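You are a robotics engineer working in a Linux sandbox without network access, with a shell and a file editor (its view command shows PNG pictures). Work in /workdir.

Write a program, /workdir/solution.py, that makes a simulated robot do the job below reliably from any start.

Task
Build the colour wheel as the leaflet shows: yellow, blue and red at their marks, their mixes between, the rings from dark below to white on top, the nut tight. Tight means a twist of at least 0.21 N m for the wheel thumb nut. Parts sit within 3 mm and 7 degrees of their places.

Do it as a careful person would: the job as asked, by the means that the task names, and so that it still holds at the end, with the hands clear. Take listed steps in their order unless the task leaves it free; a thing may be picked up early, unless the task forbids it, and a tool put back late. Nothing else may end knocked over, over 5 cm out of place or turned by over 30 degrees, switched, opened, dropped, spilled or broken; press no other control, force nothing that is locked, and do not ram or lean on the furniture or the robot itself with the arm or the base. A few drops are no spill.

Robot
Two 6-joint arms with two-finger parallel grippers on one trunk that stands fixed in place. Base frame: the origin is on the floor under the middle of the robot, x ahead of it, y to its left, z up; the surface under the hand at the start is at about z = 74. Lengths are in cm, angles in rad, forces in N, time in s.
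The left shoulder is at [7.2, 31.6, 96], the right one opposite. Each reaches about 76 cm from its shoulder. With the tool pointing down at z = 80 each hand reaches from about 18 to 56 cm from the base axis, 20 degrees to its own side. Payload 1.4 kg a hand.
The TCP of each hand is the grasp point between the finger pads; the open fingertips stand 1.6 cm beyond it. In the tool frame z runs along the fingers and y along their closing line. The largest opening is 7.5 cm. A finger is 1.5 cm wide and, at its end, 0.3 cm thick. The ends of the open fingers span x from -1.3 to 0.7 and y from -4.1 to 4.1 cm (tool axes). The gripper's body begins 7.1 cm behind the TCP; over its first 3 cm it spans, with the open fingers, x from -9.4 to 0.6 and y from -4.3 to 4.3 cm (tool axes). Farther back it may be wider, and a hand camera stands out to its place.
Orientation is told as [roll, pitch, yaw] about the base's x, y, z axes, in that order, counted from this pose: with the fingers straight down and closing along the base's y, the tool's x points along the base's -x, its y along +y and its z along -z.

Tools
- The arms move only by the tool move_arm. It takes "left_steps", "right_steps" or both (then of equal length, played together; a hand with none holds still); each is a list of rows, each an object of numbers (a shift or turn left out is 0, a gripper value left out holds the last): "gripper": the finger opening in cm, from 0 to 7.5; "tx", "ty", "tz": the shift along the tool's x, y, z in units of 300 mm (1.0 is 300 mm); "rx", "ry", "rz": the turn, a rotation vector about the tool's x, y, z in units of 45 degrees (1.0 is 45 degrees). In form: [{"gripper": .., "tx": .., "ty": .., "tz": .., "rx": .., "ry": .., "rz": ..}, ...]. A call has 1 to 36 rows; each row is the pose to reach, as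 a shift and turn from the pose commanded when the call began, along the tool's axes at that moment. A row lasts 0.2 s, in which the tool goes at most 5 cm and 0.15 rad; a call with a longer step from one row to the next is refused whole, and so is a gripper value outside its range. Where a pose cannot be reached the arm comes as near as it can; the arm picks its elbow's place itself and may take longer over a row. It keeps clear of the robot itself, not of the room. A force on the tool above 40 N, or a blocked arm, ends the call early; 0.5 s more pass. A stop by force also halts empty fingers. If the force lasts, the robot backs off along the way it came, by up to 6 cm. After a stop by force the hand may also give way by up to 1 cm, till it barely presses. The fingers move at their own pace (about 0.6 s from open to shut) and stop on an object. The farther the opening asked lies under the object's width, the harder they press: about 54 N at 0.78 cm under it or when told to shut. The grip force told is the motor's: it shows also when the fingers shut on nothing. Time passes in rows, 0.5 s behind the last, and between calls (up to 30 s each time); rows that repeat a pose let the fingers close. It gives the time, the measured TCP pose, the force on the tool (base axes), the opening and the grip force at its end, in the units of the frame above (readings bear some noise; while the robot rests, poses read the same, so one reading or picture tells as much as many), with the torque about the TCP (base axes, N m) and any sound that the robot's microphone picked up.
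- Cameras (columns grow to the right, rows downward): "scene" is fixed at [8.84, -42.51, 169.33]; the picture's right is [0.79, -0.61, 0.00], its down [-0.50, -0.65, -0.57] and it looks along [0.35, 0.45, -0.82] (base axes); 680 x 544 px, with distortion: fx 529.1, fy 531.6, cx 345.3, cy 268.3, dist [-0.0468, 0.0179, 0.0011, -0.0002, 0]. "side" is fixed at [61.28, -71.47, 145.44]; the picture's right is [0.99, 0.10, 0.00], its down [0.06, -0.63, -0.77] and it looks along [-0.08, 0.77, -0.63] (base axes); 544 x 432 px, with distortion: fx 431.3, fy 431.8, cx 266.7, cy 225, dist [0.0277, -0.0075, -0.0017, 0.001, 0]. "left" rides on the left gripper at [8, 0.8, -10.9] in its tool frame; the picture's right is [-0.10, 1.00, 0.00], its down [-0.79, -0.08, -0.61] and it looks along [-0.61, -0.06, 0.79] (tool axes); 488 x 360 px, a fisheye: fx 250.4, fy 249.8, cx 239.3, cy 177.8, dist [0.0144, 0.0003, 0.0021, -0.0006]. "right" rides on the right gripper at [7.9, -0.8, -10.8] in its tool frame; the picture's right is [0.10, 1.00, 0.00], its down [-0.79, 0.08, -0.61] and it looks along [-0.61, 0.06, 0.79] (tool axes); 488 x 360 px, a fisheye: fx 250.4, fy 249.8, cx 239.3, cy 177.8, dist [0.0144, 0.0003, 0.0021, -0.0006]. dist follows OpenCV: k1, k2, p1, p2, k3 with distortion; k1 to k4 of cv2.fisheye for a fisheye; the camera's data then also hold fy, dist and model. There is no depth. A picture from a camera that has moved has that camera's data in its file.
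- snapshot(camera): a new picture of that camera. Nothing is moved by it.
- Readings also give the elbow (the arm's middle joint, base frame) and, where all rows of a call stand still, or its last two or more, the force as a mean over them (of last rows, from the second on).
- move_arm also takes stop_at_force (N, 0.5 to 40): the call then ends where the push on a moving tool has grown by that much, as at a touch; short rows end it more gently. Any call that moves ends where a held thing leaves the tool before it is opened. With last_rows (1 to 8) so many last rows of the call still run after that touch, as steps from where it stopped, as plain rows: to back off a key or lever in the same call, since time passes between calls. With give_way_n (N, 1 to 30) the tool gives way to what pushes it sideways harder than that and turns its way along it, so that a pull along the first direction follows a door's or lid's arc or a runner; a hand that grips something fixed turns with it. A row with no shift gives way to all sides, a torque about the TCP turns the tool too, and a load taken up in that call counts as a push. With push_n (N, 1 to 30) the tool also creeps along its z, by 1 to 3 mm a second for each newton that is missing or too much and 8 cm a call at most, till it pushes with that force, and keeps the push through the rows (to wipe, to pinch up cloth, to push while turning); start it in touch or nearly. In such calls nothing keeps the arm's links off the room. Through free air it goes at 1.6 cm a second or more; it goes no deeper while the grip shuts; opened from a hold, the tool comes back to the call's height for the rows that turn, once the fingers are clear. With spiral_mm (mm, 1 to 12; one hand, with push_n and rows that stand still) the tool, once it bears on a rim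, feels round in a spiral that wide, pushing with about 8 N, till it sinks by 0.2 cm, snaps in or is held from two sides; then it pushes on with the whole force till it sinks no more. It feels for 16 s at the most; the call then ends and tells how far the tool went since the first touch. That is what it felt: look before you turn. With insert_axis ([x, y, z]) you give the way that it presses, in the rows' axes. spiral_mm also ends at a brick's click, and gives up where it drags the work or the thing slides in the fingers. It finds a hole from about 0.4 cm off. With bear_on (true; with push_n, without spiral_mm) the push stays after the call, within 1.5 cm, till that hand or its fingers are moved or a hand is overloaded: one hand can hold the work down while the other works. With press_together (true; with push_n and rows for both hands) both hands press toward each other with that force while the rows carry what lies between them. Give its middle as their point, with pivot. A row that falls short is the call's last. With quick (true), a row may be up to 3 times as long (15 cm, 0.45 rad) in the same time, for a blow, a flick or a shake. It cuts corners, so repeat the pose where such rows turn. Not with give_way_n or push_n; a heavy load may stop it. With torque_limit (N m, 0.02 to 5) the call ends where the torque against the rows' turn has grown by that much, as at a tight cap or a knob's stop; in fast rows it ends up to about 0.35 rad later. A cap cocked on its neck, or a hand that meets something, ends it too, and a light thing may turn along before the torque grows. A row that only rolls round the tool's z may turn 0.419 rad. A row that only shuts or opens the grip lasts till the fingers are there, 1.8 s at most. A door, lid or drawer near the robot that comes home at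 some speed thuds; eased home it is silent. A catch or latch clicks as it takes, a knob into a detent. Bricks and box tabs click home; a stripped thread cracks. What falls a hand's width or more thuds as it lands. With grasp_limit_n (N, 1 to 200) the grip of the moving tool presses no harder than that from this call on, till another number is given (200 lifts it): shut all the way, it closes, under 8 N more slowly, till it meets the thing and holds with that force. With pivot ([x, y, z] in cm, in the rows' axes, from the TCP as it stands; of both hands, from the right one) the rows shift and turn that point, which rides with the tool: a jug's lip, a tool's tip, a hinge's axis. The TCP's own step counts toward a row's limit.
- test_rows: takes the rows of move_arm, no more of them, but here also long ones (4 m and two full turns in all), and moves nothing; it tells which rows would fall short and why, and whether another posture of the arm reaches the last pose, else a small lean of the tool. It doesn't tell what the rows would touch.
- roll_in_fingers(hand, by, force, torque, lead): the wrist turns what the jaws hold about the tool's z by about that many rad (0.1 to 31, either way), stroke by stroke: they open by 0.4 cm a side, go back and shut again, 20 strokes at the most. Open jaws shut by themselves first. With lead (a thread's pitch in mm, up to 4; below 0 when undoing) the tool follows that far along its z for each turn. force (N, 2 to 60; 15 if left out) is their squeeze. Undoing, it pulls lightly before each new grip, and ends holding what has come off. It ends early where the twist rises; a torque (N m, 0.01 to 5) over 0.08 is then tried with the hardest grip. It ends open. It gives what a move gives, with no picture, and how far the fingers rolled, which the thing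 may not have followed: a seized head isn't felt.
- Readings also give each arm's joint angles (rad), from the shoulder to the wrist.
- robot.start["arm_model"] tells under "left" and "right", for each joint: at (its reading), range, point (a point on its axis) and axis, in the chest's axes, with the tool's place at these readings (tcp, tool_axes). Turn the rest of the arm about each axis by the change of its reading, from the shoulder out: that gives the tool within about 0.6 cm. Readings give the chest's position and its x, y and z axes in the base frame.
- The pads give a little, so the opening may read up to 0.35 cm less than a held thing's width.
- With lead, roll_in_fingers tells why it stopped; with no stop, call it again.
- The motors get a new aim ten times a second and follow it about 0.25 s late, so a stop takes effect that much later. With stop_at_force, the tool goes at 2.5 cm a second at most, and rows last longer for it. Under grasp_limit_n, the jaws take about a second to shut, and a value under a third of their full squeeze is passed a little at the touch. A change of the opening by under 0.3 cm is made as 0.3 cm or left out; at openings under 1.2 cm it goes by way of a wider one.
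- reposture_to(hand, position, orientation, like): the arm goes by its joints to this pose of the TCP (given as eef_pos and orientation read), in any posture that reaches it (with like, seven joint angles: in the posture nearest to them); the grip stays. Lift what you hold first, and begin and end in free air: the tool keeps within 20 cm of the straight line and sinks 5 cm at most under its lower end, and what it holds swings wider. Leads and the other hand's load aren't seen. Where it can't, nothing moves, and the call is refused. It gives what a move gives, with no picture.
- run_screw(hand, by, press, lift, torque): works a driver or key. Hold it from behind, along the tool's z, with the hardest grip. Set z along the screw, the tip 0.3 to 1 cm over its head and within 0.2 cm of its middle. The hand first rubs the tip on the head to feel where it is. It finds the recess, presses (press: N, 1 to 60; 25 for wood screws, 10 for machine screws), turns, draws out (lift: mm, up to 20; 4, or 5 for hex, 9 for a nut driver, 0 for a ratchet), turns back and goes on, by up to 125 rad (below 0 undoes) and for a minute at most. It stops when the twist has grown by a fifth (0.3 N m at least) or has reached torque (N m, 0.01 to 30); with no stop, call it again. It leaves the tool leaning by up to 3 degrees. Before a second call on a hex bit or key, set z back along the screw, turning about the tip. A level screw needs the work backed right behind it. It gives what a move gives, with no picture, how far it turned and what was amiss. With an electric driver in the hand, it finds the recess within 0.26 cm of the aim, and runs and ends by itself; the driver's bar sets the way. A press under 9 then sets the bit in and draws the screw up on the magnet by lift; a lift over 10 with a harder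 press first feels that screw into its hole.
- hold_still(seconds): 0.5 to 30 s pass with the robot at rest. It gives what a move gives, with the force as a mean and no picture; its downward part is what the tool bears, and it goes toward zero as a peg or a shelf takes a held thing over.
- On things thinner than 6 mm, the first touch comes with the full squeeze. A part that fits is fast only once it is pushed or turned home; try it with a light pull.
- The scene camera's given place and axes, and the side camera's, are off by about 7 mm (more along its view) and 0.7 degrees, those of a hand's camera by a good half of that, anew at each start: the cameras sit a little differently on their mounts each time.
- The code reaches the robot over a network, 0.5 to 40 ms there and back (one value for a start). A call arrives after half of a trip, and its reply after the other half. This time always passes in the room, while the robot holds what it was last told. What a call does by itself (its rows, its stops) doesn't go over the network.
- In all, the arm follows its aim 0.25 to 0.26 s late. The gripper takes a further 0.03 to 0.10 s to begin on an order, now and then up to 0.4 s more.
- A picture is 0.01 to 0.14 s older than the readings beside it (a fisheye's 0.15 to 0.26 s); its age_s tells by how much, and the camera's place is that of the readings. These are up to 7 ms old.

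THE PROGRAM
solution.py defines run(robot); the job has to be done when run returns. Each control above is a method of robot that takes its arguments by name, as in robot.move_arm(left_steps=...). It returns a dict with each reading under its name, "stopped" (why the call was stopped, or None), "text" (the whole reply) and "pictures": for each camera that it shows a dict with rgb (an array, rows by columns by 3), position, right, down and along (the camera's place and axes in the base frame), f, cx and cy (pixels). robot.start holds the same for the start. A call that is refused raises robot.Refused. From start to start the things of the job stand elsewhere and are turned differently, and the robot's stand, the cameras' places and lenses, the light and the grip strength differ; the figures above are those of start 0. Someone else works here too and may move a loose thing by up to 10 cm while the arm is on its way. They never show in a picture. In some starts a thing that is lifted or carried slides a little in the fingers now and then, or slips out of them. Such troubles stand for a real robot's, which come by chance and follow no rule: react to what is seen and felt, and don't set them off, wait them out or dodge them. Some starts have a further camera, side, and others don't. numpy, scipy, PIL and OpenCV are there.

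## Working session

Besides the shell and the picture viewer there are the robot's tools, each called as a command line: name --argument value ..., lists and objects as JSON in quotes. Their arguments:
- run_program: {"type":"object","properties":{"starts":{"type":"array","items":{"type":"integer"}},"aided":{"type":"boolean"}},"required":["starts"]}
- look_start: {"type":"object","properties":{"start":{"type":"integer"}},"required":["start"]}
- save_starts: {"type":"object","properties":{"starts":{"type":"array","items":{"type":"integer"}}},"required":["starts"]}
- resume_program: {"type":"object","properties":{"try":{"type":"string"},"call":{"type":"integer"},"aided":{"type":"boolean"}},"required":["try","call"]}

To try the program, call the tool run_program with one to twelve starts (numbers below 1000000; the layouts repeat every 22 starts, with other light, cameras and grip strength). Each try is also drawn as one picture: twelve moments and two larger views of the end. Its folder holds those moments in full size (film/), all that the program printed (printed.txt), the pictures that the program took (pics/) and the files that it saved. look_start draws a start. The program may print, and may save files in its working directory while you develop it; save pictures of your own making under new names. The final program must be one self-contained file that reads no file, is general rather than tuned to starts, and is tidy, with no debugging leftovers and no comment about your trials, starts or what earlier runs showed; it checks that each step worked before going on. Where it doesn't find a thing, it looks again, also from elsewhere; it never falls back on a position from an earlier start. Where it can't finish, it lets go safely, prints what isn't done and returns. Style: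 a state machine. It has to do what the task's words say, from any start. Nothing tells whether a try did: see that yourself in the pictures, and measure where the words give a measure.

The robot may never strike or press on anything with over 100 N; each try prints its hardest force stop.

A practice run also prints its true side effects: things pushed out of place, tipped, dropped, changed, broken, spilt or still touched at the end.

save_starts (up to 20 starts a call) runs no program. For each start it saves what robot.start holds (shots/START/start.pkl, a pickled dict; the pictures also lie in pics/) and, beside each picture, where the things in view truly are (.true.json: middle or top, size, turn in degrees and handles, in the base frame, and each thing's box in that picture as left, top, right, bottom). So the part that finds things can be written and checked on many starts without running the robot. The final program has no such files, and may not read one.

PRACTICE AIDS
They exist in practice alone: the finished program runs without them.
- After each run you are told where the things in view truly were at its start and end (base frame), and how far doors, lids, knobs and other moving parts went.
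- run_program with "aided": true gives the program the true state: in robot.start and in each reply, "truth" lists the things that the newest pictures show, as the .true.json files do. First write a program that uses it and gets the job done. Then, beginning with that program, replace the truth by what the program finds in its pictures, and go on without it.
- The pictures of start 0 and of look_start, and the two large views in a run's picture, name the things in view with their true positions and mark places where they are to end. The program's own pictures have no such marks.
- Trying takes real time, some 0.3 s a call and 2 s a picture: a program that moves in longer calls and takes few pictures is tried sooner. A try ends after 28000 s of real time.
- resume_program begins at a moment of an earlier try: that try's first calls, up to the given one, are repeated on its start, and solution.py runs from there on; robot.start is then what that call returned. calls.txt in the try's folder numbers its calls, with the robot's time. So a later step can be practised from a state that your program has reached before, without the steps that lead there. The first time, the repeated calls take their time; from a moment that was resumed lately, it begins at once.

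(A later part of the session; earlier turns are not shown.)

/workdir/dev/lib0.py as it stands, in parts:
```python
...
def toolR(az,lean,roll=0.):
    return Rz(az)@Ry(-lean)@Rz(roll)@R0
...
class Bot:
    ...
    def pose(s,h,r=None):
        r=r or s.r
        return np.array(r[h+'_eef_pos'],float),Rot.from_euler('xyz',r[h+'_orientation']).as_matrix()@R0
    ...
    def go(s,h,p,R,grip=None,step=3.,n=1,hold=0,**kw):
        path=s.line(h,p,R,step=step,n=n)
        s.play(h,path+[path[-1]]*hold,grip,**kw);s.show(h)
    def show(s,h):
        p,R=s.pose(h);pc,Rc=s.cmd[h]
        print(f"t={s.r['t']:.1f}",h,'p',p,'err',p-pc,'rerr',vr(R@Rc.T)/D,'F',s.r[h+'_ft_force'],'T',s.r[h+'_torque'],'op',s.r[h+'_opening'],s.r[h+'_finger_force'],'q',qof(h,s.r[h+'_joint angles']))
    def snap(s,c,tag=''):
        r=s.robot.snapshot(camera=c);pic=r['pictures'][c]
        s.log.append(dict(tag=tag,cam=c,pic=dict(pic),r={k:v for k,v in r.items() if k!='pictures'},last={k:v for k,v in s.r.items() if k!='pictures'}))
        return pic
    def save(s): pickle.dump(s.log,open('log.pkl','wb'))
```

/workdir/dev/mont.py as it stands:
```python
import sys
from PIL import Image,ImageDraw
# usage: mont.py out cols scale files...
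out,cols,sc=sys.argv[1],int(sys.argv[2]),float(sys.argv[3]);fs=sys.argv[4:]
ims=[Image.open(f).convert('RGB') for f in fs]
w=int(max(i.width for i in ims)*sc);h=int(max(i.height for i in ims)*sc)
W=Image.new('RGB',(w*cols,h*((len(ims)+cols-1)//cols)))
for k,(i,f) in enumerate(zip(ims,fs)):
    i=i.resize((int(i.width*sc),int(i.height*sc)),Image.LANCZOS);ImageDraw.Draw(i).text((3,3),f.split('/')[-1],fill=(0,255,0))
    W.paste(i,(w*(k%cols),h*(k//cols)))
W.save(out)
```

View /workdir/v/a.png

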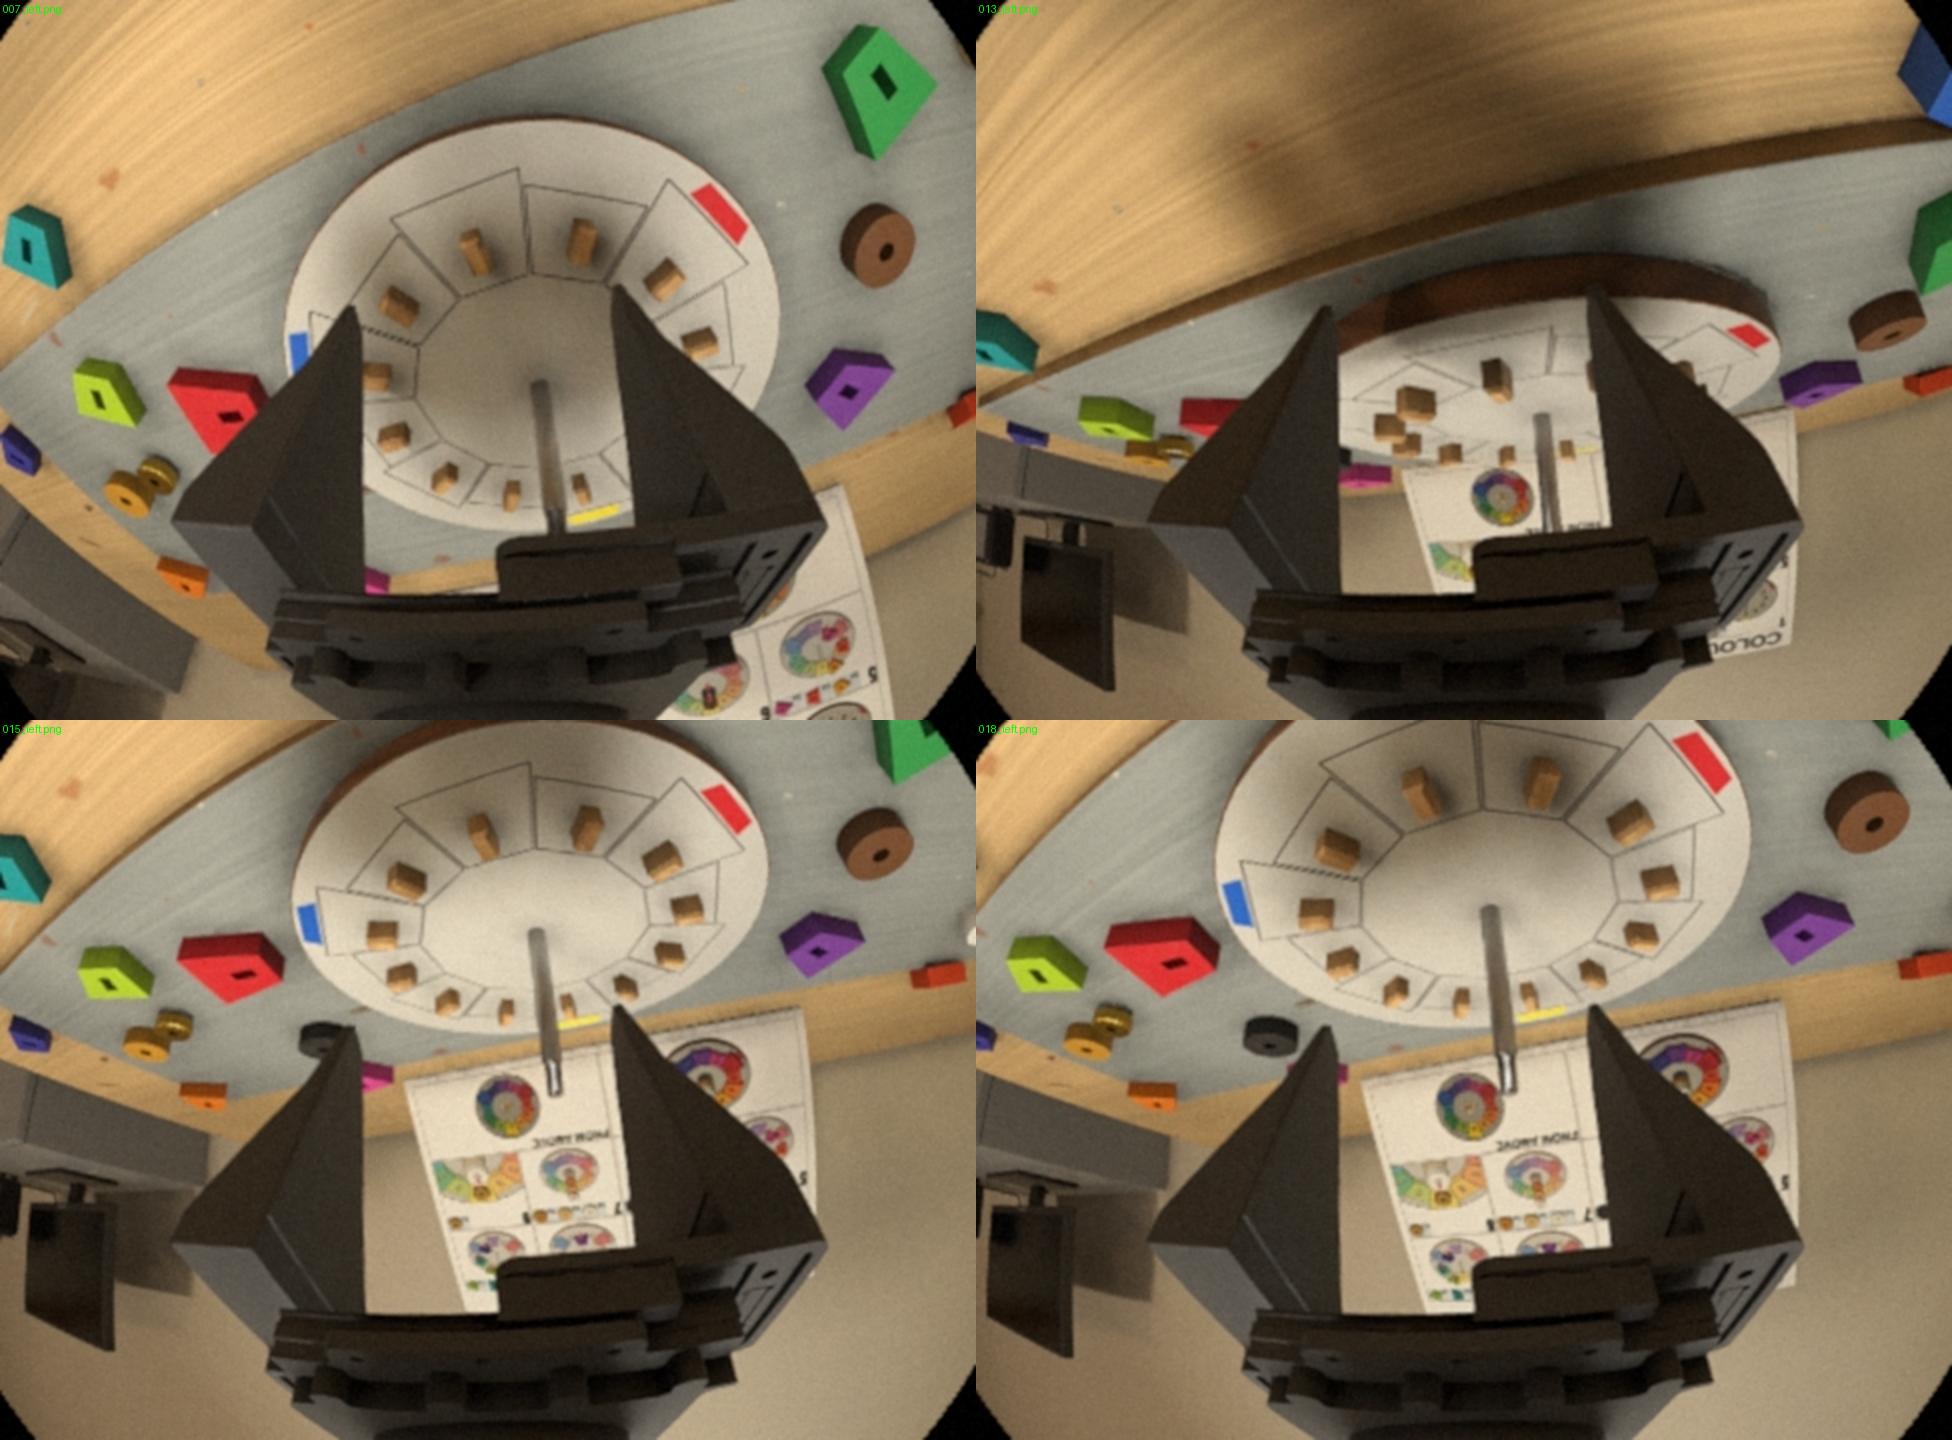

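View /workdir/v/b.png

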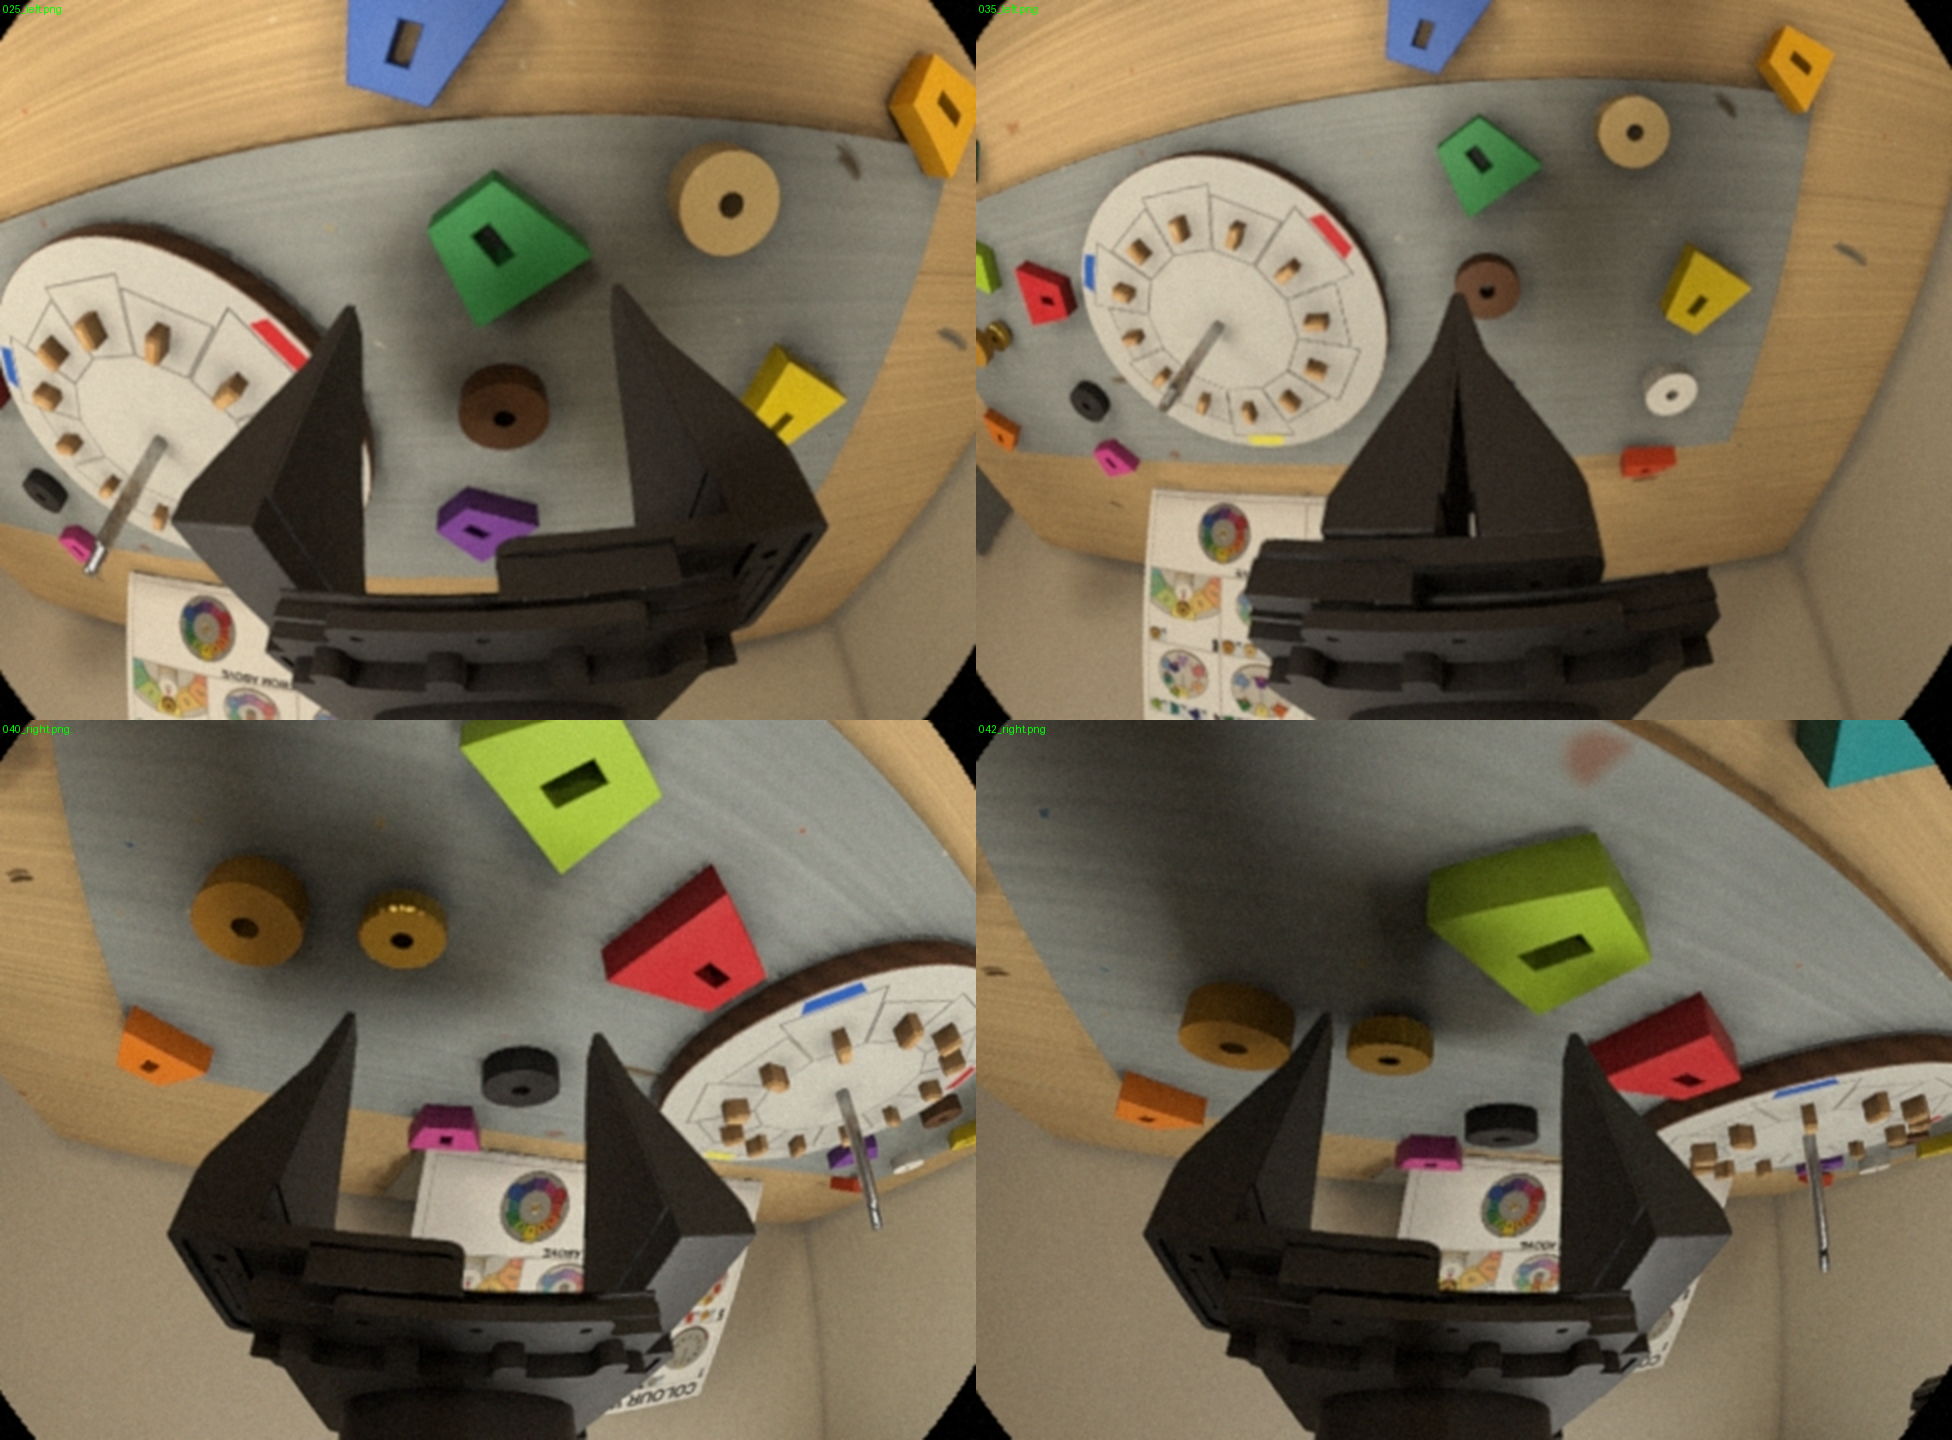

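```bash
cd /workdir/dev; cat > e2.py <<'E'
def tr(b,n='wheel base'):
    r=b.robot.snapshot(camera='scene')
    print([(t['centre'],t['yaw'],t['tilt']) for t in r['truth'] if t['name']==n])
def run(robot):
    b=Bot(robot);h='left'
    R=toolR(-.3,.4)
    b.go(h,[45,22,96],R);b.go(h,[54.3,16,92],R,hold=2);b.snap(h,'a')
    b.go(h,[54.3,16,82],R,hold=2);b.snap(h,'b')
    b.go(h,[54.3,16,82],R,grip=1.5,hold=3);b.snap(h,'c');b.snap('scene');b.snap('side')
    for k in range(1,7):
        b.go(h,[54.3,16+.7*k,82],R,hold=2);tr(b)
    b.snap(h,'c')
    b.go(h,[54.3,16,82],R,hold=2);tr(b)
    b.go(h,[54.3,16,82],R,grip=7.5,hold=3)
    b.go(h,[45,22,96],R)
    # small steps
    p=np.array([45,22,90.]);b.go(h,p,R,hold=3)
    for ax in range(3):
        for d in (.2,.2,.2,.2,.2,-.2,-.2,-.2,-.2,-.2,-.2,-.2,-.2,.2,.2,.2):
            p=p+np.eye(3)[ax]*d;b.go(h,p,R,hold=1)
        print()
    b.r=robot.hold_still(seconds=3);b.show(h)
    b.save()
E
cat lib0.py e2.py > ../solution.py
```

```text
(no output)
```

run_program --starts '[0]' --aided true

```text
start 0: the program ran to its end; ended at 71 s after 76 calls; force stops 0; side effects: none; picture: runs/003_start0/film.png
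truly, at the start (base frame, cm): wheel base middle [54.0, 16.0, 80.8], turned -90.0 degrees; yellow colour block middle [54.2, 51.3, 76.1], turned 60.0 degrees; lime colour block middle [45.1, -10.4, 76.1], turned -123.0 degrees; green colour block middle [44.3, 36.1, 76.1], turned -56.0 degrees; teal colour block middle [34.7, -8.3, 74.9], turned -139.0 degrees; blue colour block middle [35.8, 33.6, 74.9], turned 66.0 degrees; indigo colour block middle [46.8, -31.4, 74.9], turned 123.0 degrees; violet colour block middle [62.5, 34.2, 76.1], turned -42.0 degrees; magenta colour block middle [70.1, -5.7, 76.1], turned -76.0 degrees; red colour block middle [49.7, -1.9, 76.1], turned 168.0 degrees; vermilion colour block middle [72.4, 49.9, 75.8], turned 81.0 degrees; orange colour block middle [66.8, -25.0, 76.1], turned 55.0 degrees; amber colour block middle [37.5, 56.7, 75.5], turned -34.0 degrees; black tone ring middle [62.0, -4.0, 76.0], turned -90.0 degrees; umber tone ring middle [53.0, 36.0, 76.0], turned -90.0 degrees; ochre tone ring middle [54.1, -18.8, 76.0], turned -171.0 degrees
truly, at the end (base frame, cm): wheel base middle [54.0, 16.0, 80.8], turned -90.0 degrees; yellow colour block middle [54.2, 51.3, 76.1], turned 60.0 degrees; lime colour block middle [45.1, -10.4, 76.1], turned -123.0 degrees; green colour block middle [44.3, 36.2, 76.1], turned -56.0 degrees; teal colour block middle [34.7, -8.3, 74.9], turned -139.0 degrees; blue colour block middle [35.8, 33.6, 74.9], turned 66.0 degrees; indigo colour block middle [46.8, -31.4, 74.9], turned 123.0 degrees; violet colour block middle [62.5, 34.2, 76.1], turned -42.0 degrees; magenta colour block middle [70.1, -5.7, 76.1], turned -76.0 degrees; red colour block middle [49.7, -1.9, 76.1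], turned 168.0 degrees; vermilion colour block middle [72.4, 49.9, 75.8], turned 81.0 degrees; orange colour block middle [66.8, -25.0, 76.1], turned 55.0 degrees; amber colour block middle [37.5, 56.7, 75.5], turned -34.0 degrees; black tone ring middle [62.0, -4.0, 76.0], turned -90.0 degrees; umber tone ring middle [53.0, 36.0, 76.0], turned -90.0 degrees; ochre tone ring middle [54.1, -18.8, 76.0], turned -171.0 degrees
6  1.179 -0.178] F [-1.0, 0.5, -1.8] T [0.0, -0.03, 0.01] op 7.5 0.2 q [-0.199  0.33   1.777  0.661  1.606  0.099]
t=56.7 left p [44.74 22.08 89.84] err [-0.26  0.08 -1.16] rerr [ 0.578  0.96  -0.235] F [-0.6, -0.4, -1.3] T [0.0, -0.03, 0.0] op 7.5 0.0 q [-0.199  0.328  1.772  0.661  1.606  0.099]
t=57.7 left p [44.75 22.06 89.85] err [-0.25  0.06 -0.95] rerr [ 0.595  1.014 -0.292] F [-1.0, -0.4, -0.8] T [0.01, -0.03, 0.0] op 7.5 0.1 q [-0.199  0.328  1.772  0.661  1.606  0.099]
t=58.6 left p [44.76 22.07 89.86] err [-0.24  0.07 -0.74] rerr [ 0.56   0.906 -0.177] F [0.4, 0.4, -1.2] T [0.05, -0.01, 0.01] op 7.5 0.0 q [-0.199  0.328  1.772  0.661  1.606  0.099]
t=59.5 left p [44.76 22.08 89.86] err [-0.24  0.08 -0.54] rerr [ 0.56   0.906 -0.177] F [0.5, 1.1, -0.3] T [0.0, 0.0, 0.01] op 7.5 0.0 q [-0.199  0.328  1.772  0.661  1.606  0.099]
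t=60.5 left p [44.77 22.08 89.85] err [-0.23  0.08 -0.35] rerr [ 0.56   0.906 -0.177] F [0.7, -0.4, -0.9] T [0.02, 0.06, 0.01] op 7.5 0.2 q [-0.199  0.328  1.772  0.661  1.606  0.099]
t=61.4 left p [44.77 22.08 89.84] err [-0.23  0.08 -0.16] rerr [ 0.56   0.906 -0.177] F [1.6, -0.5, 0.3] T [0.01, -0.01, 0.02] op 7.5 0.1 q [-0.199  0.328  1.772  0.661  1.606  0.099]
t=62.3 left p [44.76 22.09 89.83] err [-0.24  0.09  0.03] rerr [ 0.56   0.906 -0.177] F [0.7, -0.2, 0.1] T [-0.01, 0.03, -0.02] op 7.5 0.0 q [-0.199  0.328  1.772  0.66   1.606  0.099]
t=63.3 left p [44.81 22.07 89.8 ] err [-0.19  0.07  0.2 ] rerr [ 0.492  0.687 -0.234] F [1.7, -0.1, -0.3] T [0.02, 0.03, 0.02] op 7.5 0.0 q [-0.197  0.328  1.773  0.654  1.606  0.099]
t=64.2 left p [44.78 22.06 89.62] err [-0.22  0.06  0.22] rerr [ 0.492  0.687 -0.234] F [1.5, -0.3, 1.1] T [0.0, 0.04, 0.0] op 7.5 0.1 q [-0.199  0.33   1.78   0.648  1.606  0.099]
t=65.1 left p [44.78 22.02 89.63] err [-0.22  0.02  0.03] rerr [ 0.509  0.741 -0.291] F [0.6, -0.4, 0.5] T [0.03, 0.03, 0.0] op 7.5 0.0 q [-0.199  0.328  1.78   0.648  1.606  0.099]
t=66.1 left p [44.78 22.05 89.63] err [-0.22  0.05 -0.17] rerr [ 0.492  0.687 -0.234] F [0.3, -0.5, -0.5] T [0.02, 0.0, 0.01] op 7.5 0.1 q [-0.199  0.328  1.78   0.648  1.606  0.099]
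t=67.0 left p [44.78 22.06 89.64] err [-0.22  0.06 -0.36] rerr [ 0.492  0.687 -0.234] F [0.3, 0.2, -0.3] T [0.03, 0.0, -0.02] op 7.5 0.0 q [-0.199  0.328  1.78   0.649  1.606  0.099]

t=70.5 left p [44.79 22.06 89.66] err [-0.21  0.06 -0.34] rerr [ 0.492  0.687 -0.234] F [-0.2, -0.1, 0.0] T [0.04, 0.01, 0.03] op 7.5 0.0 q [-0.197  0.328  1.78   0.649  1.606  0.099]
```

```bash
cd /workdir; cut -c1-200 runs/003_start0/printed.txt | sed 's/op .* q/q/' | head -62; ls runs/003_start0/pics/*.png | tr '\n' ' '; P=runs/003_start0/pics; python3 dev/mont.py v/a.png 3 1.3 $(ls $P/*left.png | tail -4) $(ls $P/*side.png | tail -1) $(ls $P/*scene.png | tail -2|head -1)
```

```text
t=3.4 left p [43.7  22.21 95.93] err [-1.3   0.21 -0.07] rerr [-0.254  2.005 -1.26 ] F [-1.6, 1.1, -0.1] T [-0.01, 0.05, -0.03] q [-0.192  0.262  1.611  0.904  1.632  0.117]
t=5.1 left p [54.43 16.09 92.7 ] err [0.13 0.09 0.7 ] rerr [-0.763 -1.201 -0.734] F [-2.8, 0.5, -0.4] T [-0.03, -0.05, -0.04] q [-0.274  0.714  1.079  0.925  1.594  0.033]
t=6.8 left p [54.39 16.11 83.36] err [0.09 0.11 1.36] rerr [-0.539 -0.131 -0.832] F [0.2, -0.2, 0.8] T [0.01, 0.05, -0.05] q [-0.276  0.792  1.314  0.63   1.594  0.031]
t=8.6 left p [54.46 15.86 83.36] err [ 0.16 -0.14  1.36] rerr [-0.976 -0.294 -0.877] F [0.5, 0.8, 1.4] T [0.01, 0.04, 0.02] q [-0.278  0.792  1.316  0.623  1.599  0.028]
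t=9.8 left p [54.27 16.14 83.03] err [-0.03 -0.56  1.03] rerr [-0.823  0.017 -0.623] F [0.0, -0.9, 0.8] T [0.0, 0.08, 0.03] q [-0.272  0.792  1.328  0.618  1.599  0.03 ]
[([54.0, 16.0, 80.8], -90.0, 0)]
t=11.0 left p [54.16 16.33 82.63] err [-0.14 -1.07  0.63] rerr [-1.008  0.133 -0.54 ] F [1.0, -1.7, 0.2] T [-0.02, 0.04, 0.02] q [-0.269  0.792  1.344  0.602  1.604  0.031]
[([54.0, 16.0, 80.8], -90.0, 0)]
t=12.2 left p [54.08 16.45 82.35] err [-0.22 -1.65  0.35] rerr [-1.714  0.348 -0.624] F [0.8, -2.3, 1.1] T [0.02, 0.05, 0.06] q [-0.262  0.792  1.356  0.592  1.618  0.033]
[([54.0, 16.0, 80.8], -90.0, 0)]
t=13.3 left p [54.07 16.51 82.19] err [-0.23 -2.29  0.19] rerr [-2.636  0.393 -1.01 ] F [1.3, -3.7, 1.1] T [0.0, 0.04, 0.03] q [-0.255  0.792  1.365  0.579  1.641  0.042]
[([54.0, 16.0, 80.8], -90.0, 0)]
t=14.5 left p [54.01 16.6  81.98] err [-0.29 -2.9  -0.02] rerr [-3.22   0.467 -1.719] F [2.0, -5.2, 1.7] T [0.13, 0.03, 0.03] q [-0.248  0.791  1.375  0.569  1.655  0.052]
[([54.0, 16.0, 80.8], -90.0, 0)]
t=15.7 left p [54.   16.64 81.9 ] err [-0.3  -3.56 -0.1 ] rerr [-4.123  0.58  -2.395] F [1.7, -6.0, 0.2] T [0.22, 0.01, 0.04] q [-0.243  0.791  1.382  0.562  1.676  0.063]
[([54.0, 16.0, 80.8], -90.0, 0)]
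t=17.1 left p [54.33 15.88 82.42] err [ 0.03 -0.12  0.42] rerr [-1.214 -0.879 -1.019] F [-2.0, 0.3, -0.1] T [-0.03, -0.04, -0.05] q [-0.276  0.792  1.358  0.572  1.603  0.031]
[([54.0, 16.0, 80.8], -90.0, 0)]
t=18.9 left p [54.54 16.01 82.59] err [0.24 0.01 0.59] rerr [-0.779 -1.257 -0.562] F [-1.6, 0.8, -0.1] T [-0.04, 0.0, -0.02] q [-0.276  0.792  1.349  0.576  1.59   0.028]
t=20.6 left p [46.23 21.55 96.21] err [ 1.23 -0.45  0.21] rerr [ 0.098 -2.187  0.727] F [1.0, 0.1, 1.2] T [0.01, -0.07, 0.04] q [-0.206  0.297  1.569  0.84   1.594  0.079]
t=22.1 left p [44.76 21.87 91.04] err [-0.24 -0.13  1.04] rerr [ 0.42  -0.429  0.454] F [-0.3, 0.7, 0.8] T [0.0, 0.03, 0.01] q [-0.206  0.3    1.766  0.672  1.596  0.084]
t=23.1 left p [44.75 21.9  90.81] err [-0.45 -0.1   0.81] rerr [ 0.538 -0.046  0.394] F [-1.7, -0.5, 0.9] T [0.03, 0.01, 0.04] q [-0.204  0.305  1.766  0.672  1.596  0.084]
t=24.0 left p [44.72 21.92 90.55] err [-0.68 -0.08  0.55] rerr [0.707 0.322 0.472] F [-1.9, -0.8, 0.4] T [0.0, 0.01, 0.02] q [-0.204  0.312  1.766  0.672  1.596  0.086]
t=24.9 left p [44.7  21.96 90.35] err [-0.9  -0.04  0.35] rerr [0.691 0.627 0.484] F [-2.1, 0.5, 0.0] T [0.01, 0.02, 0.04] q [-0.204  0.319  1.766  0.672  1.597  0.086]
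t=25.9 left p [44.79 22.   90.19] err [-1.01  0.    0.19] rerr [0.724 0.737 0.483] F [-1.5, 0.6, -0.5] T [0.04, 0.05, 0.05] q [-0.202  0.326  1.761  0.672  1.597  0.087]
t=26.8 left p [45.12 22.01 90.22] err [-0.88  0.01  0.22] rerr [0.674 0.573 0.484] F [-2.6, -0.4, 0.4] T [0.0, 0.02, 0.03] q [-0.201  0.333  1.751  0.672  1.597  0.087]
t=27.7 left p [45.13 22.01 90.23] err [-0.67  0.01  0.23] rerr [0.674 0.573 0.484] F [-0.8, -0.6, -0.5] T [0.03, 0.05, 0.04] q [-0.201  0.333  1.751  0.672  1.597  0.087]
t=28.7 left p [45.13 22.01 90.24] err [-0.47  0.01  0.24] rerr [0.674 0.573 0.484] F [-1.9, -0.4, 0.2] T [0.04, 0.06, 0.04] q [-0.201  0.333  1.751  0.672  1.597  0.087]
t=29.6 left p [45.13 22.01 90.25] err [-0.27  0.01  0.25] rerr [0.674 0.573 0.484] F [0.1, -0.4, 0.8] T [0.02, 0.03, 0.04] q [-0.201  0.333  1.751  0.672  1.597  0.087]
t=30.5 left p [45.12 22.   90.26] err [-0.08  0.    0.26] rerr [0.674 0.573 0.484] F [0.6, -1.6, 1.0] T [0.0, 0.05, 0.02] q [-0.201  0.332  1.751  0.672  1.597  0.087]
t=31.5 left p [44.8  22.04 89.99] err [-0.2   0.04 -0.01] rerr [0.809 1.011 0.482] F [2.2, -0.5, 0.5] T [0.02, 0.03, 0.0] q [-0.201  0.332  1.761  0.67   1.597  0.087]
t=32.4 left p [44.6  22.08 89.74] err [-0.2   0.08 -0.26] rerr [0.826 1.425 0.437] F [1.5, -0.8, 0.9] T [0.02, 0.05, 0.04] q [-0.201  0.332  1.77   0.668  1.597  0.087]
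t=33.4 left p [44.32 22.12 89.5 ] err [-0.28  0.12 -0.5 ] rerr [0.944 1.808 0.436] F [1.9, -0.9, 0.8] T [0.0, 0.02, 0.03] q [-0.201  0.332  1.78   0.667  1.597  0.087]
t=34.3 left p [44.15 22.17 89.26] err [-0.25  0.17 -0.74] rerr [1.028 2.082 0.435] F [2.9, -0.7, -0.1] T [0.01, 0.06, 0.02] q [-0.201  0.33   1.789  0.661  1.597  0.087]
t=35.2 left p [44.14 22.15 89.25] err [-0.46  0.15 -0.75] rerr [1.028 2.082 0.435] F [1.1, -1.0, -0.8] T [0.04, 0.0, 0.03] q [-0.201  0.33   1.791  0.661  1.597  0.087]
t=36.1 left p [44.16 22.2  89.24] err [-0.64  0.2  -0.76] rerr [1.026 2.083 0.55 ] F [1.9, -0.6, -0.5] T [0.02, -0.02, 0.0] q [-0.201  0.33   1.791  0.661  1.597  0.087]
t=37.1 left p [44.16 22.19 89.24] err [-0.84  0.19 -0.76] rerr [1.028 2.082 0.435] F [-0.1, -0.3, -0.5] T [0.04, 0.03, -0.03] q [-0.201  0.332  1.789  0.661  1.597  0.087]

t=38.0 left p [44.18 22.22 89.24] err [-0.82  0.02 -0.76] rerr [1.026 2.083 0.55 ] F [0.1, 0.0, -1.0] T [0.07, 0.02, 0.03] q [-0.199  0.332  1.789  0.661  1.599  0.089]
t=39.0 left p [44.2  22.35 89.25] err [-0.8  -0.05 -0.75] rerr [0.994 1.972 0.436] F [-0.8, -0.4, -0.4] T [0.0, 0.05, 0.06] q [-0.195  0.33   1.789  0.661  1.599  0.093]
t=39.9 left p [44.25 22.55 89.27] err [-0.75 -0.05 -0.73] rerr [0.909 2.058 0.393] F [0.4, 0.0, -0.3] T [0.05, 0.0, 0.05] q [-0.19   0.33   1.789  0.661  1.601  0.096]
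t=40.8 left p [44.3  22.72 89.29] err [-0.7  -0.08 -0.71] rerr [0.907 2.059 0.507] F [0.7, -1.2, 0.4] T [0.02, 0.04, 0.03] q [-0.185  0.33   1.789  0.661  1.604  0.101]
t=41.8 left p [44.35 22.92 89.29] err [-0.65 -0.08 -0.71] rerr [0.876 1.949 0.393] F [0.6, -1.2, -0.3] T [0.02, 0.06, 0.01] q [-0.18   0.33   1.789  0.661  1.606  0.106]
t=42.7 left p [44.35 22.9  89.3 ] err [-0.65  0.1  -0.7 ] rerr [0.876 1.949 0.393] F [1.5, -0.5, 0.4] T [0.02, 0.01, 0.02] q [-0.18   0.33   1.789  0.661  1.606  0.106]
t=43.6 left p [44.33 22.89 89.29] err [-0.67  0.29 -0.71] rerr [0.876 1.949 0.393] F [0.5, 0.6, 0.2] T [0.05, 0.03, 0.04] q [-0.182  0.33   1.789  0.661  1.606  0.106]
t=44.6 left p [44.31 22.73 89.32] err [-0.69  0.33 -0.68] rerr [0.879 1.948 0.221] F [0.2, 0.4, -0.1] T [0.02, -0.02, 0.02] q [-0.185  0.33   1.789  0.661  1.606  0.106]
t=45.5 left p [44.31 22.69 89.32] err [-0.69  0.49 -0.68] rerr [0.879 1.948 0.221] F [-0.7, 0.2, 0.9] T [-0.01, 0.03, 0.03] q [-0.187  0.33   1.789  0.661  1.606  0.106]
t=46.4 left p [44.32 22.64 89.32] err [-0.68  0.64 -0.68] rerr [0.881 1.947 0.107] F [-1.1, 0.8, -0.3] T [0.01, -0.01, -0.05] q [-0.187  0.33   1.789  0.661  1.606  0.105]
t=47.4 left p [44.31 22.41 89.33] err [-0.69  0.61 -0.67] rerr [ 0.852  1.835 -0.237] F [-0.8, 0.7, 0.1] T [0.0, 0.0, 0.02] q [-0.194  0.33   1.787  0.661  1.606  0.105]
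t=48.3 left p [44.27 22.21 89.32] err [-0.73  0.61 -0.68] rerr [ 0.855  1.833 -0.409] F [-0.1, 0.4, 0.3] T [0.04, 0.02, -0.03] q [-0.197  0.33   1.787  0.661  1.604  0.105]
t=49.2 left p [44.24 21.95 89.33] err [-0.76  0.55 -0.67] rerr [ 0.755  1.865 -0.566] F [-0.4, 1.5, -0.6] T [0.01, 0.07, -0.03] q [-0.204  0.33   1.787  0.661  1.604  0.099]
t=50.2 left p [44.25 21.95 89.34] err [-0.75  0.35 -0.66] rerr [ 0.753  1.865 -0.451] F [-1.0, 0.9, -0.7] T [0.01, 0.02, -0.01] q [-0.204  0.33   1.787  0.661  1.604  0.099]
t=51.1 left p [44.25 22.03 89.36] err [-0.75  0.23 -0.64] rerr [ 0.753  1.865 -0.451] F [-0.3, -0.1, 0.5] T [0.02, 0.04, -0.02] q [-0.202  0.33   1.787  0.661  1.606  0.099]
t=52.0 left p [44.29 22.14 89.37] err [-0.71  0.14 -0.63] rerr [ 0.783  1.796 -0.201] F [0.0, 0.7, -0.2] T [0.02, 0.03, 0.01] q [-0.199  0.33   1.787  0.661  1.606  0.099]

t=53.0 left p [44.3  22.13 89.39] err [-0.7   0.13 -0.81] rerr [ 0.783  1.796 -0.201] F [-0.3, 0.0, -0.4] T [0.04, 0.04, -0.01] q [-0.199  0.33   1.785  0.661  1.606  0.099]
t=53.9 left p [44.31 22.12 89.41] err [-0.69  0.12 -0.99] rerr [ 0.783  1.796 -0.201] F [-0.4, -0.9, -0.8] T [0.01, 0.0, -0.01] q [-0.199  0.33   1.785  0.661  1.606  0.099]
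t=54.9 left p [44.39 22.14 89.51] err [-0.61  0.14 -1.09] rerr [ 0.664  1.593 -0.222] F [-1.1, 0.3, -0.1] T [0.03, -0.02, 0.03] q [-0.199  0.33   1.782  0.661  1.606  0.099]
t=55.8 left p [44.6  22.09 89.71] err [-0.4   0.09 -1.09] rerr [ 0.646  1.179 -0.178] F [-1.0, 0.5, -1.8] T [0.0, -0.03, 0.01] q [-0.199  0.33   1.777  0.661  1.606  0.099]
t=56.7 left p [44.74 22.08 89.84] err [-0.26  0.08 -1.16] rerr [ 0.578  0.96  -0.235] F [-0.6, -0.4, -1.3] T [0.0, -0.03, 0.0] q [-0.199  0.328  1.772  0.661  1.606  0.099]
t=57.7 left p [44.75 22.06 89.85] err [-0.25  0.06 -0.95] rerr [ 0.595  1.014 -0.292] F [-1.0, -0.4, -0.8] T [0.01, -0.03, 0.0] q [-0.199  0.328  1.772  0.661  1.606  0.099]
t=58.6 left p [44.76 22.07 89.86] err [-0.24  0.07 -0.74] rerr [ 0.56   0.906 -0.177] F [0.4, 0.4, -1.2] T [0.05, -0.01, 0.01] q [-0.199  0.328  1.772  0.661  1.606  0.099]
runs/003_start0/pics/000_left.png runs/003_start0/pics/000_right.png runs/003_start0/pics/000_scene.png runs/003_start0/pics/000_side.png runs/003_start0/pics/004_left.png runs/003_start0/pics/006_left.png runs/003_start0/pics/008_left.png runs/003_start0/pics/009_scene.png runs/003_start0/pics/010_side.png runs/003_start0/pics/012_scene.png runs/003_start0/pics/014_scene.png runs/003_start0/pics/016_scene.png runs/003_start0/pics/018_scene.png runs/003_start0/pics/020_scene.png runs/003_start0/pics/022_scene.png runs/003_start0/pics/023_left.png runs/003_start0/pics/025_scene.png 
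```

View /workdir/v/a.png

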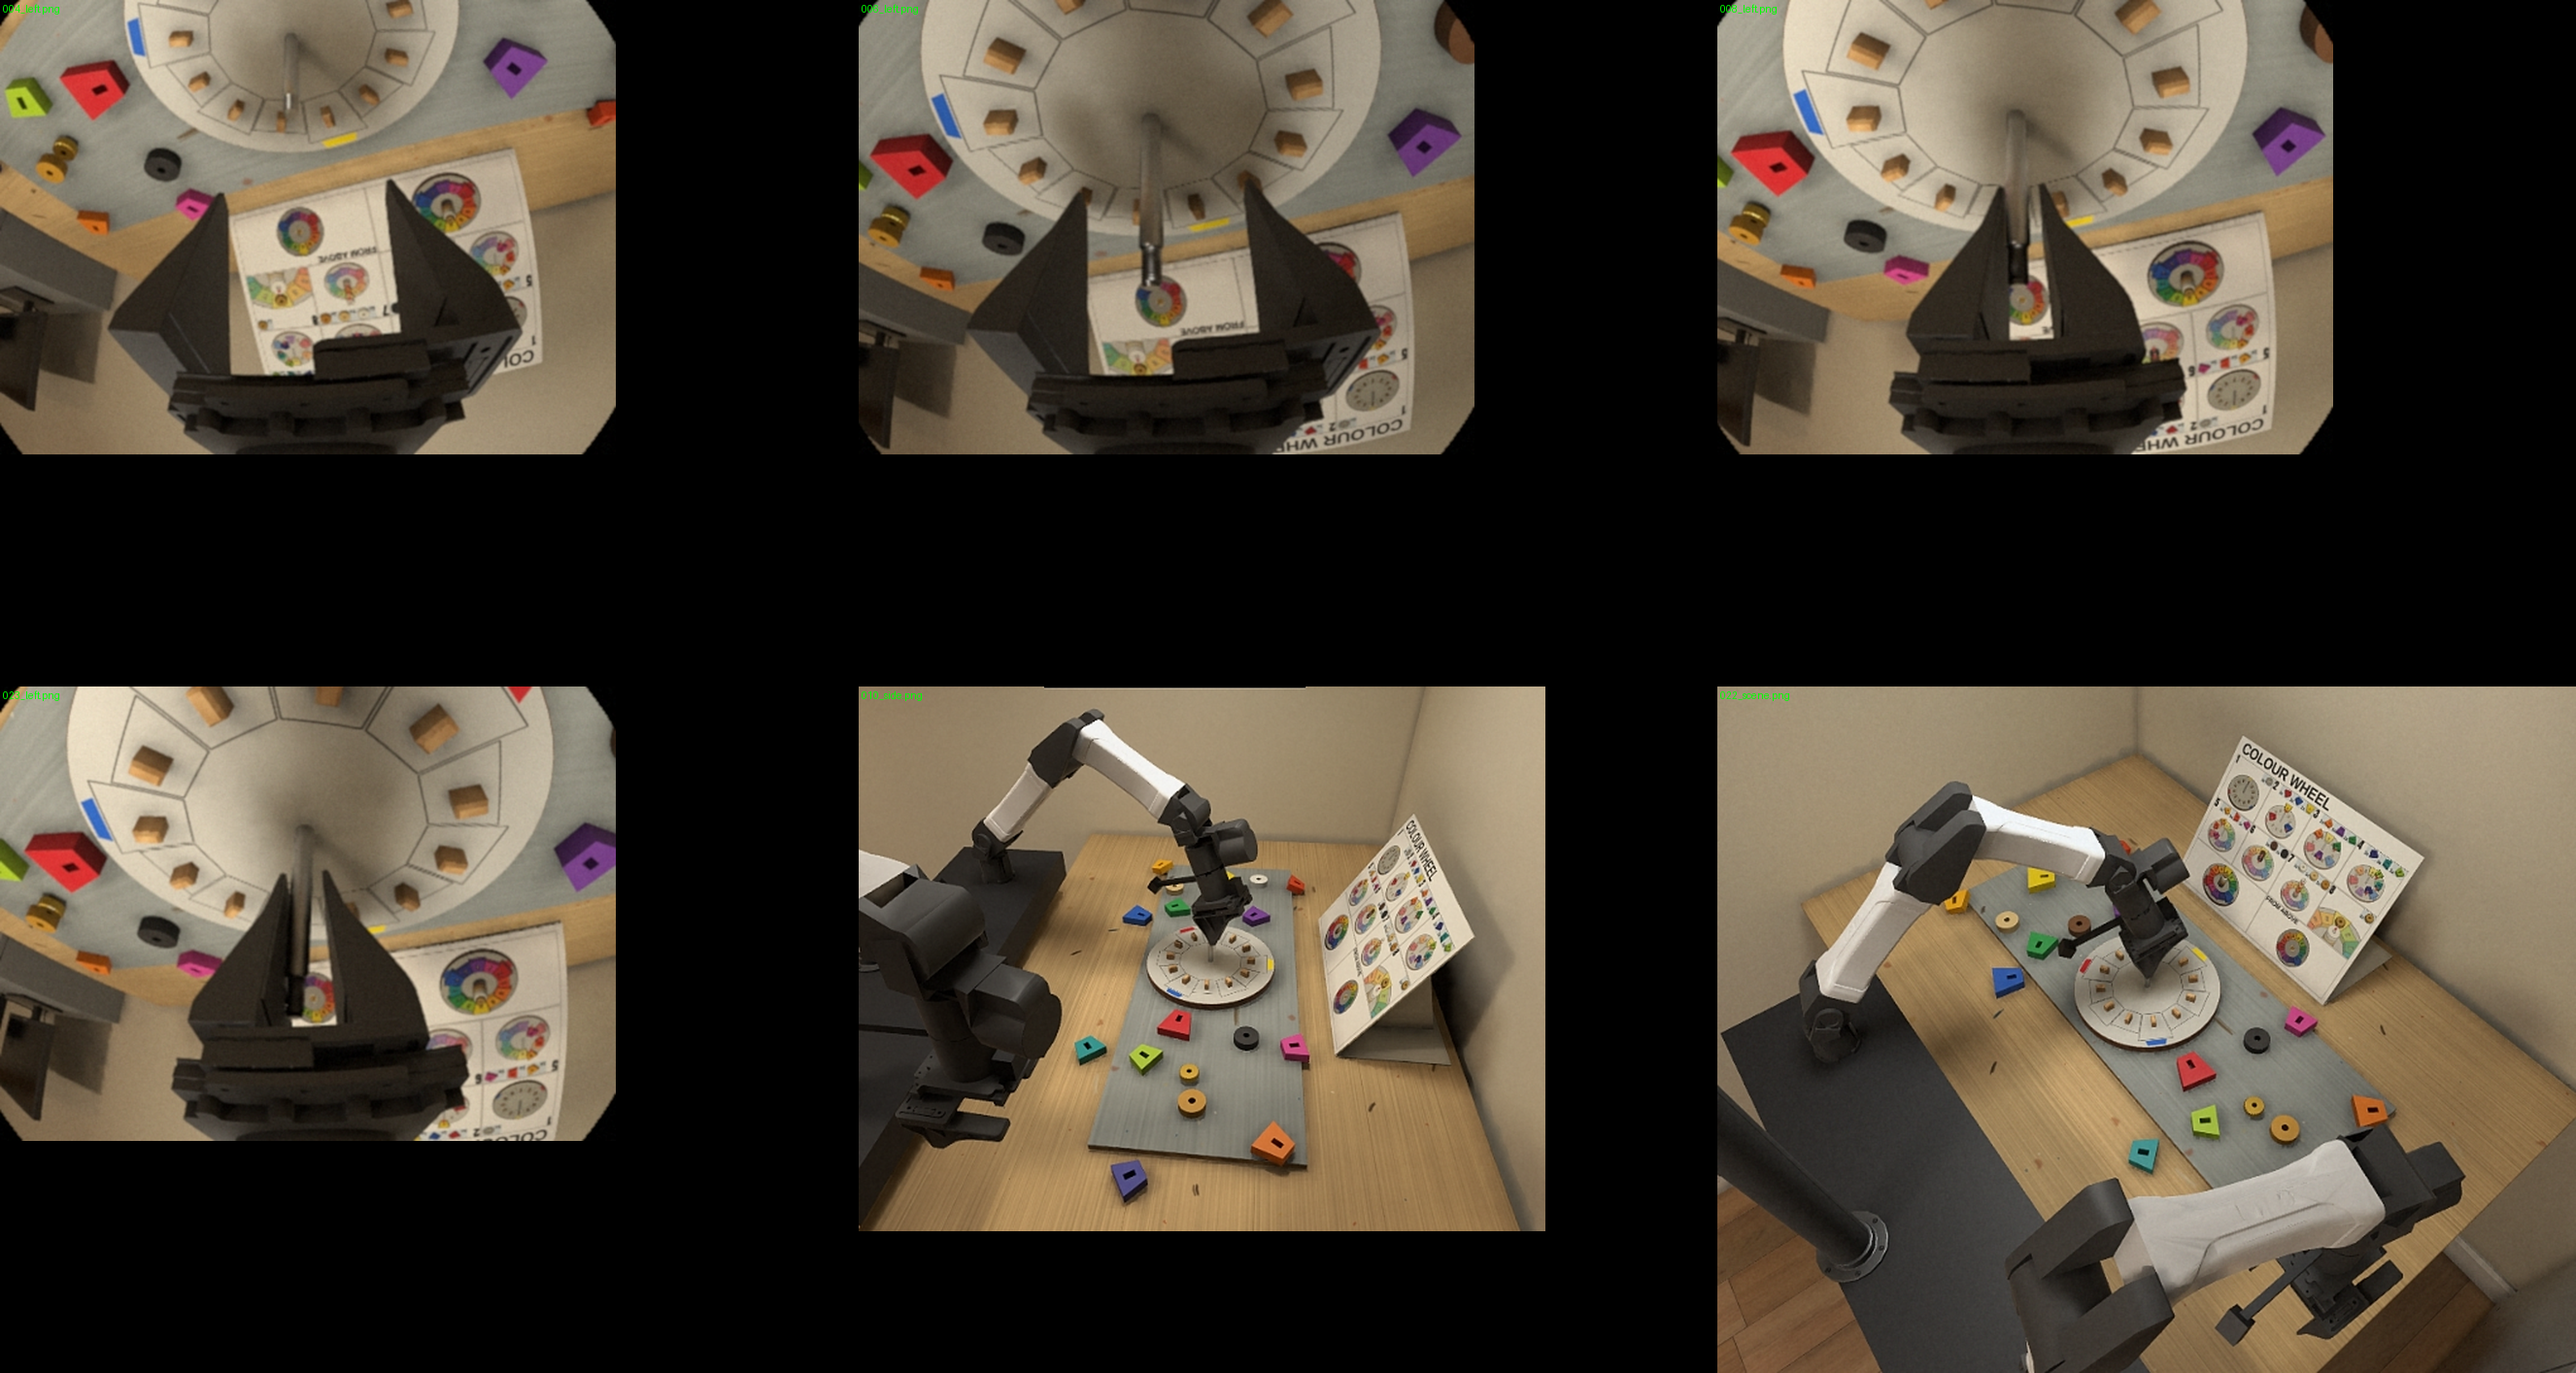

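```bash
cd /workdir/dev; cat > e3.py <<'E'
def tr(b,n='wheel base'):
    r=b.robot.snapshot(camera='scene')
    print([(t['centre'],t['yaw'],t['tilt']) for t in r['truth'] if t['name']==n])
def run(robot):
    b=Bot(robot);h='left'
    R=toolR(-.3,.3)
    b.go(h,[45,22,96],R);b.go(h,[54.8,16,92],R,hold=2)
    b.go(h,[54.8,16,79.5],R,hold=2);b.snap(h,'b')
    b.go(h,[54.8,16,79.5],R,grip=0,hold=3);b.snap(h,'c')
    for k in range(1,8):
        b.go(h,[54.8-1.5*k,16+.45*k,79.5+.5*k],R,hold=2);tr(b)
        if np.linalg.norm(b.r[h+'_ft_force'])>22: break
    b.snap(h,'c')
    b.go(h,b.pose(h)[0],R,hold=2);tr(b)
    b.go(h,b.pose(h)[0],R,grip=7.5,hold=3)
    b.go(h,b.pose(h)[0]+[0,0,12],R)
    b.go(h,[45,22,96],R)
    b.save()
E
cat lib0.py e3.py > ../solution.py
```

```text
(no output)
```

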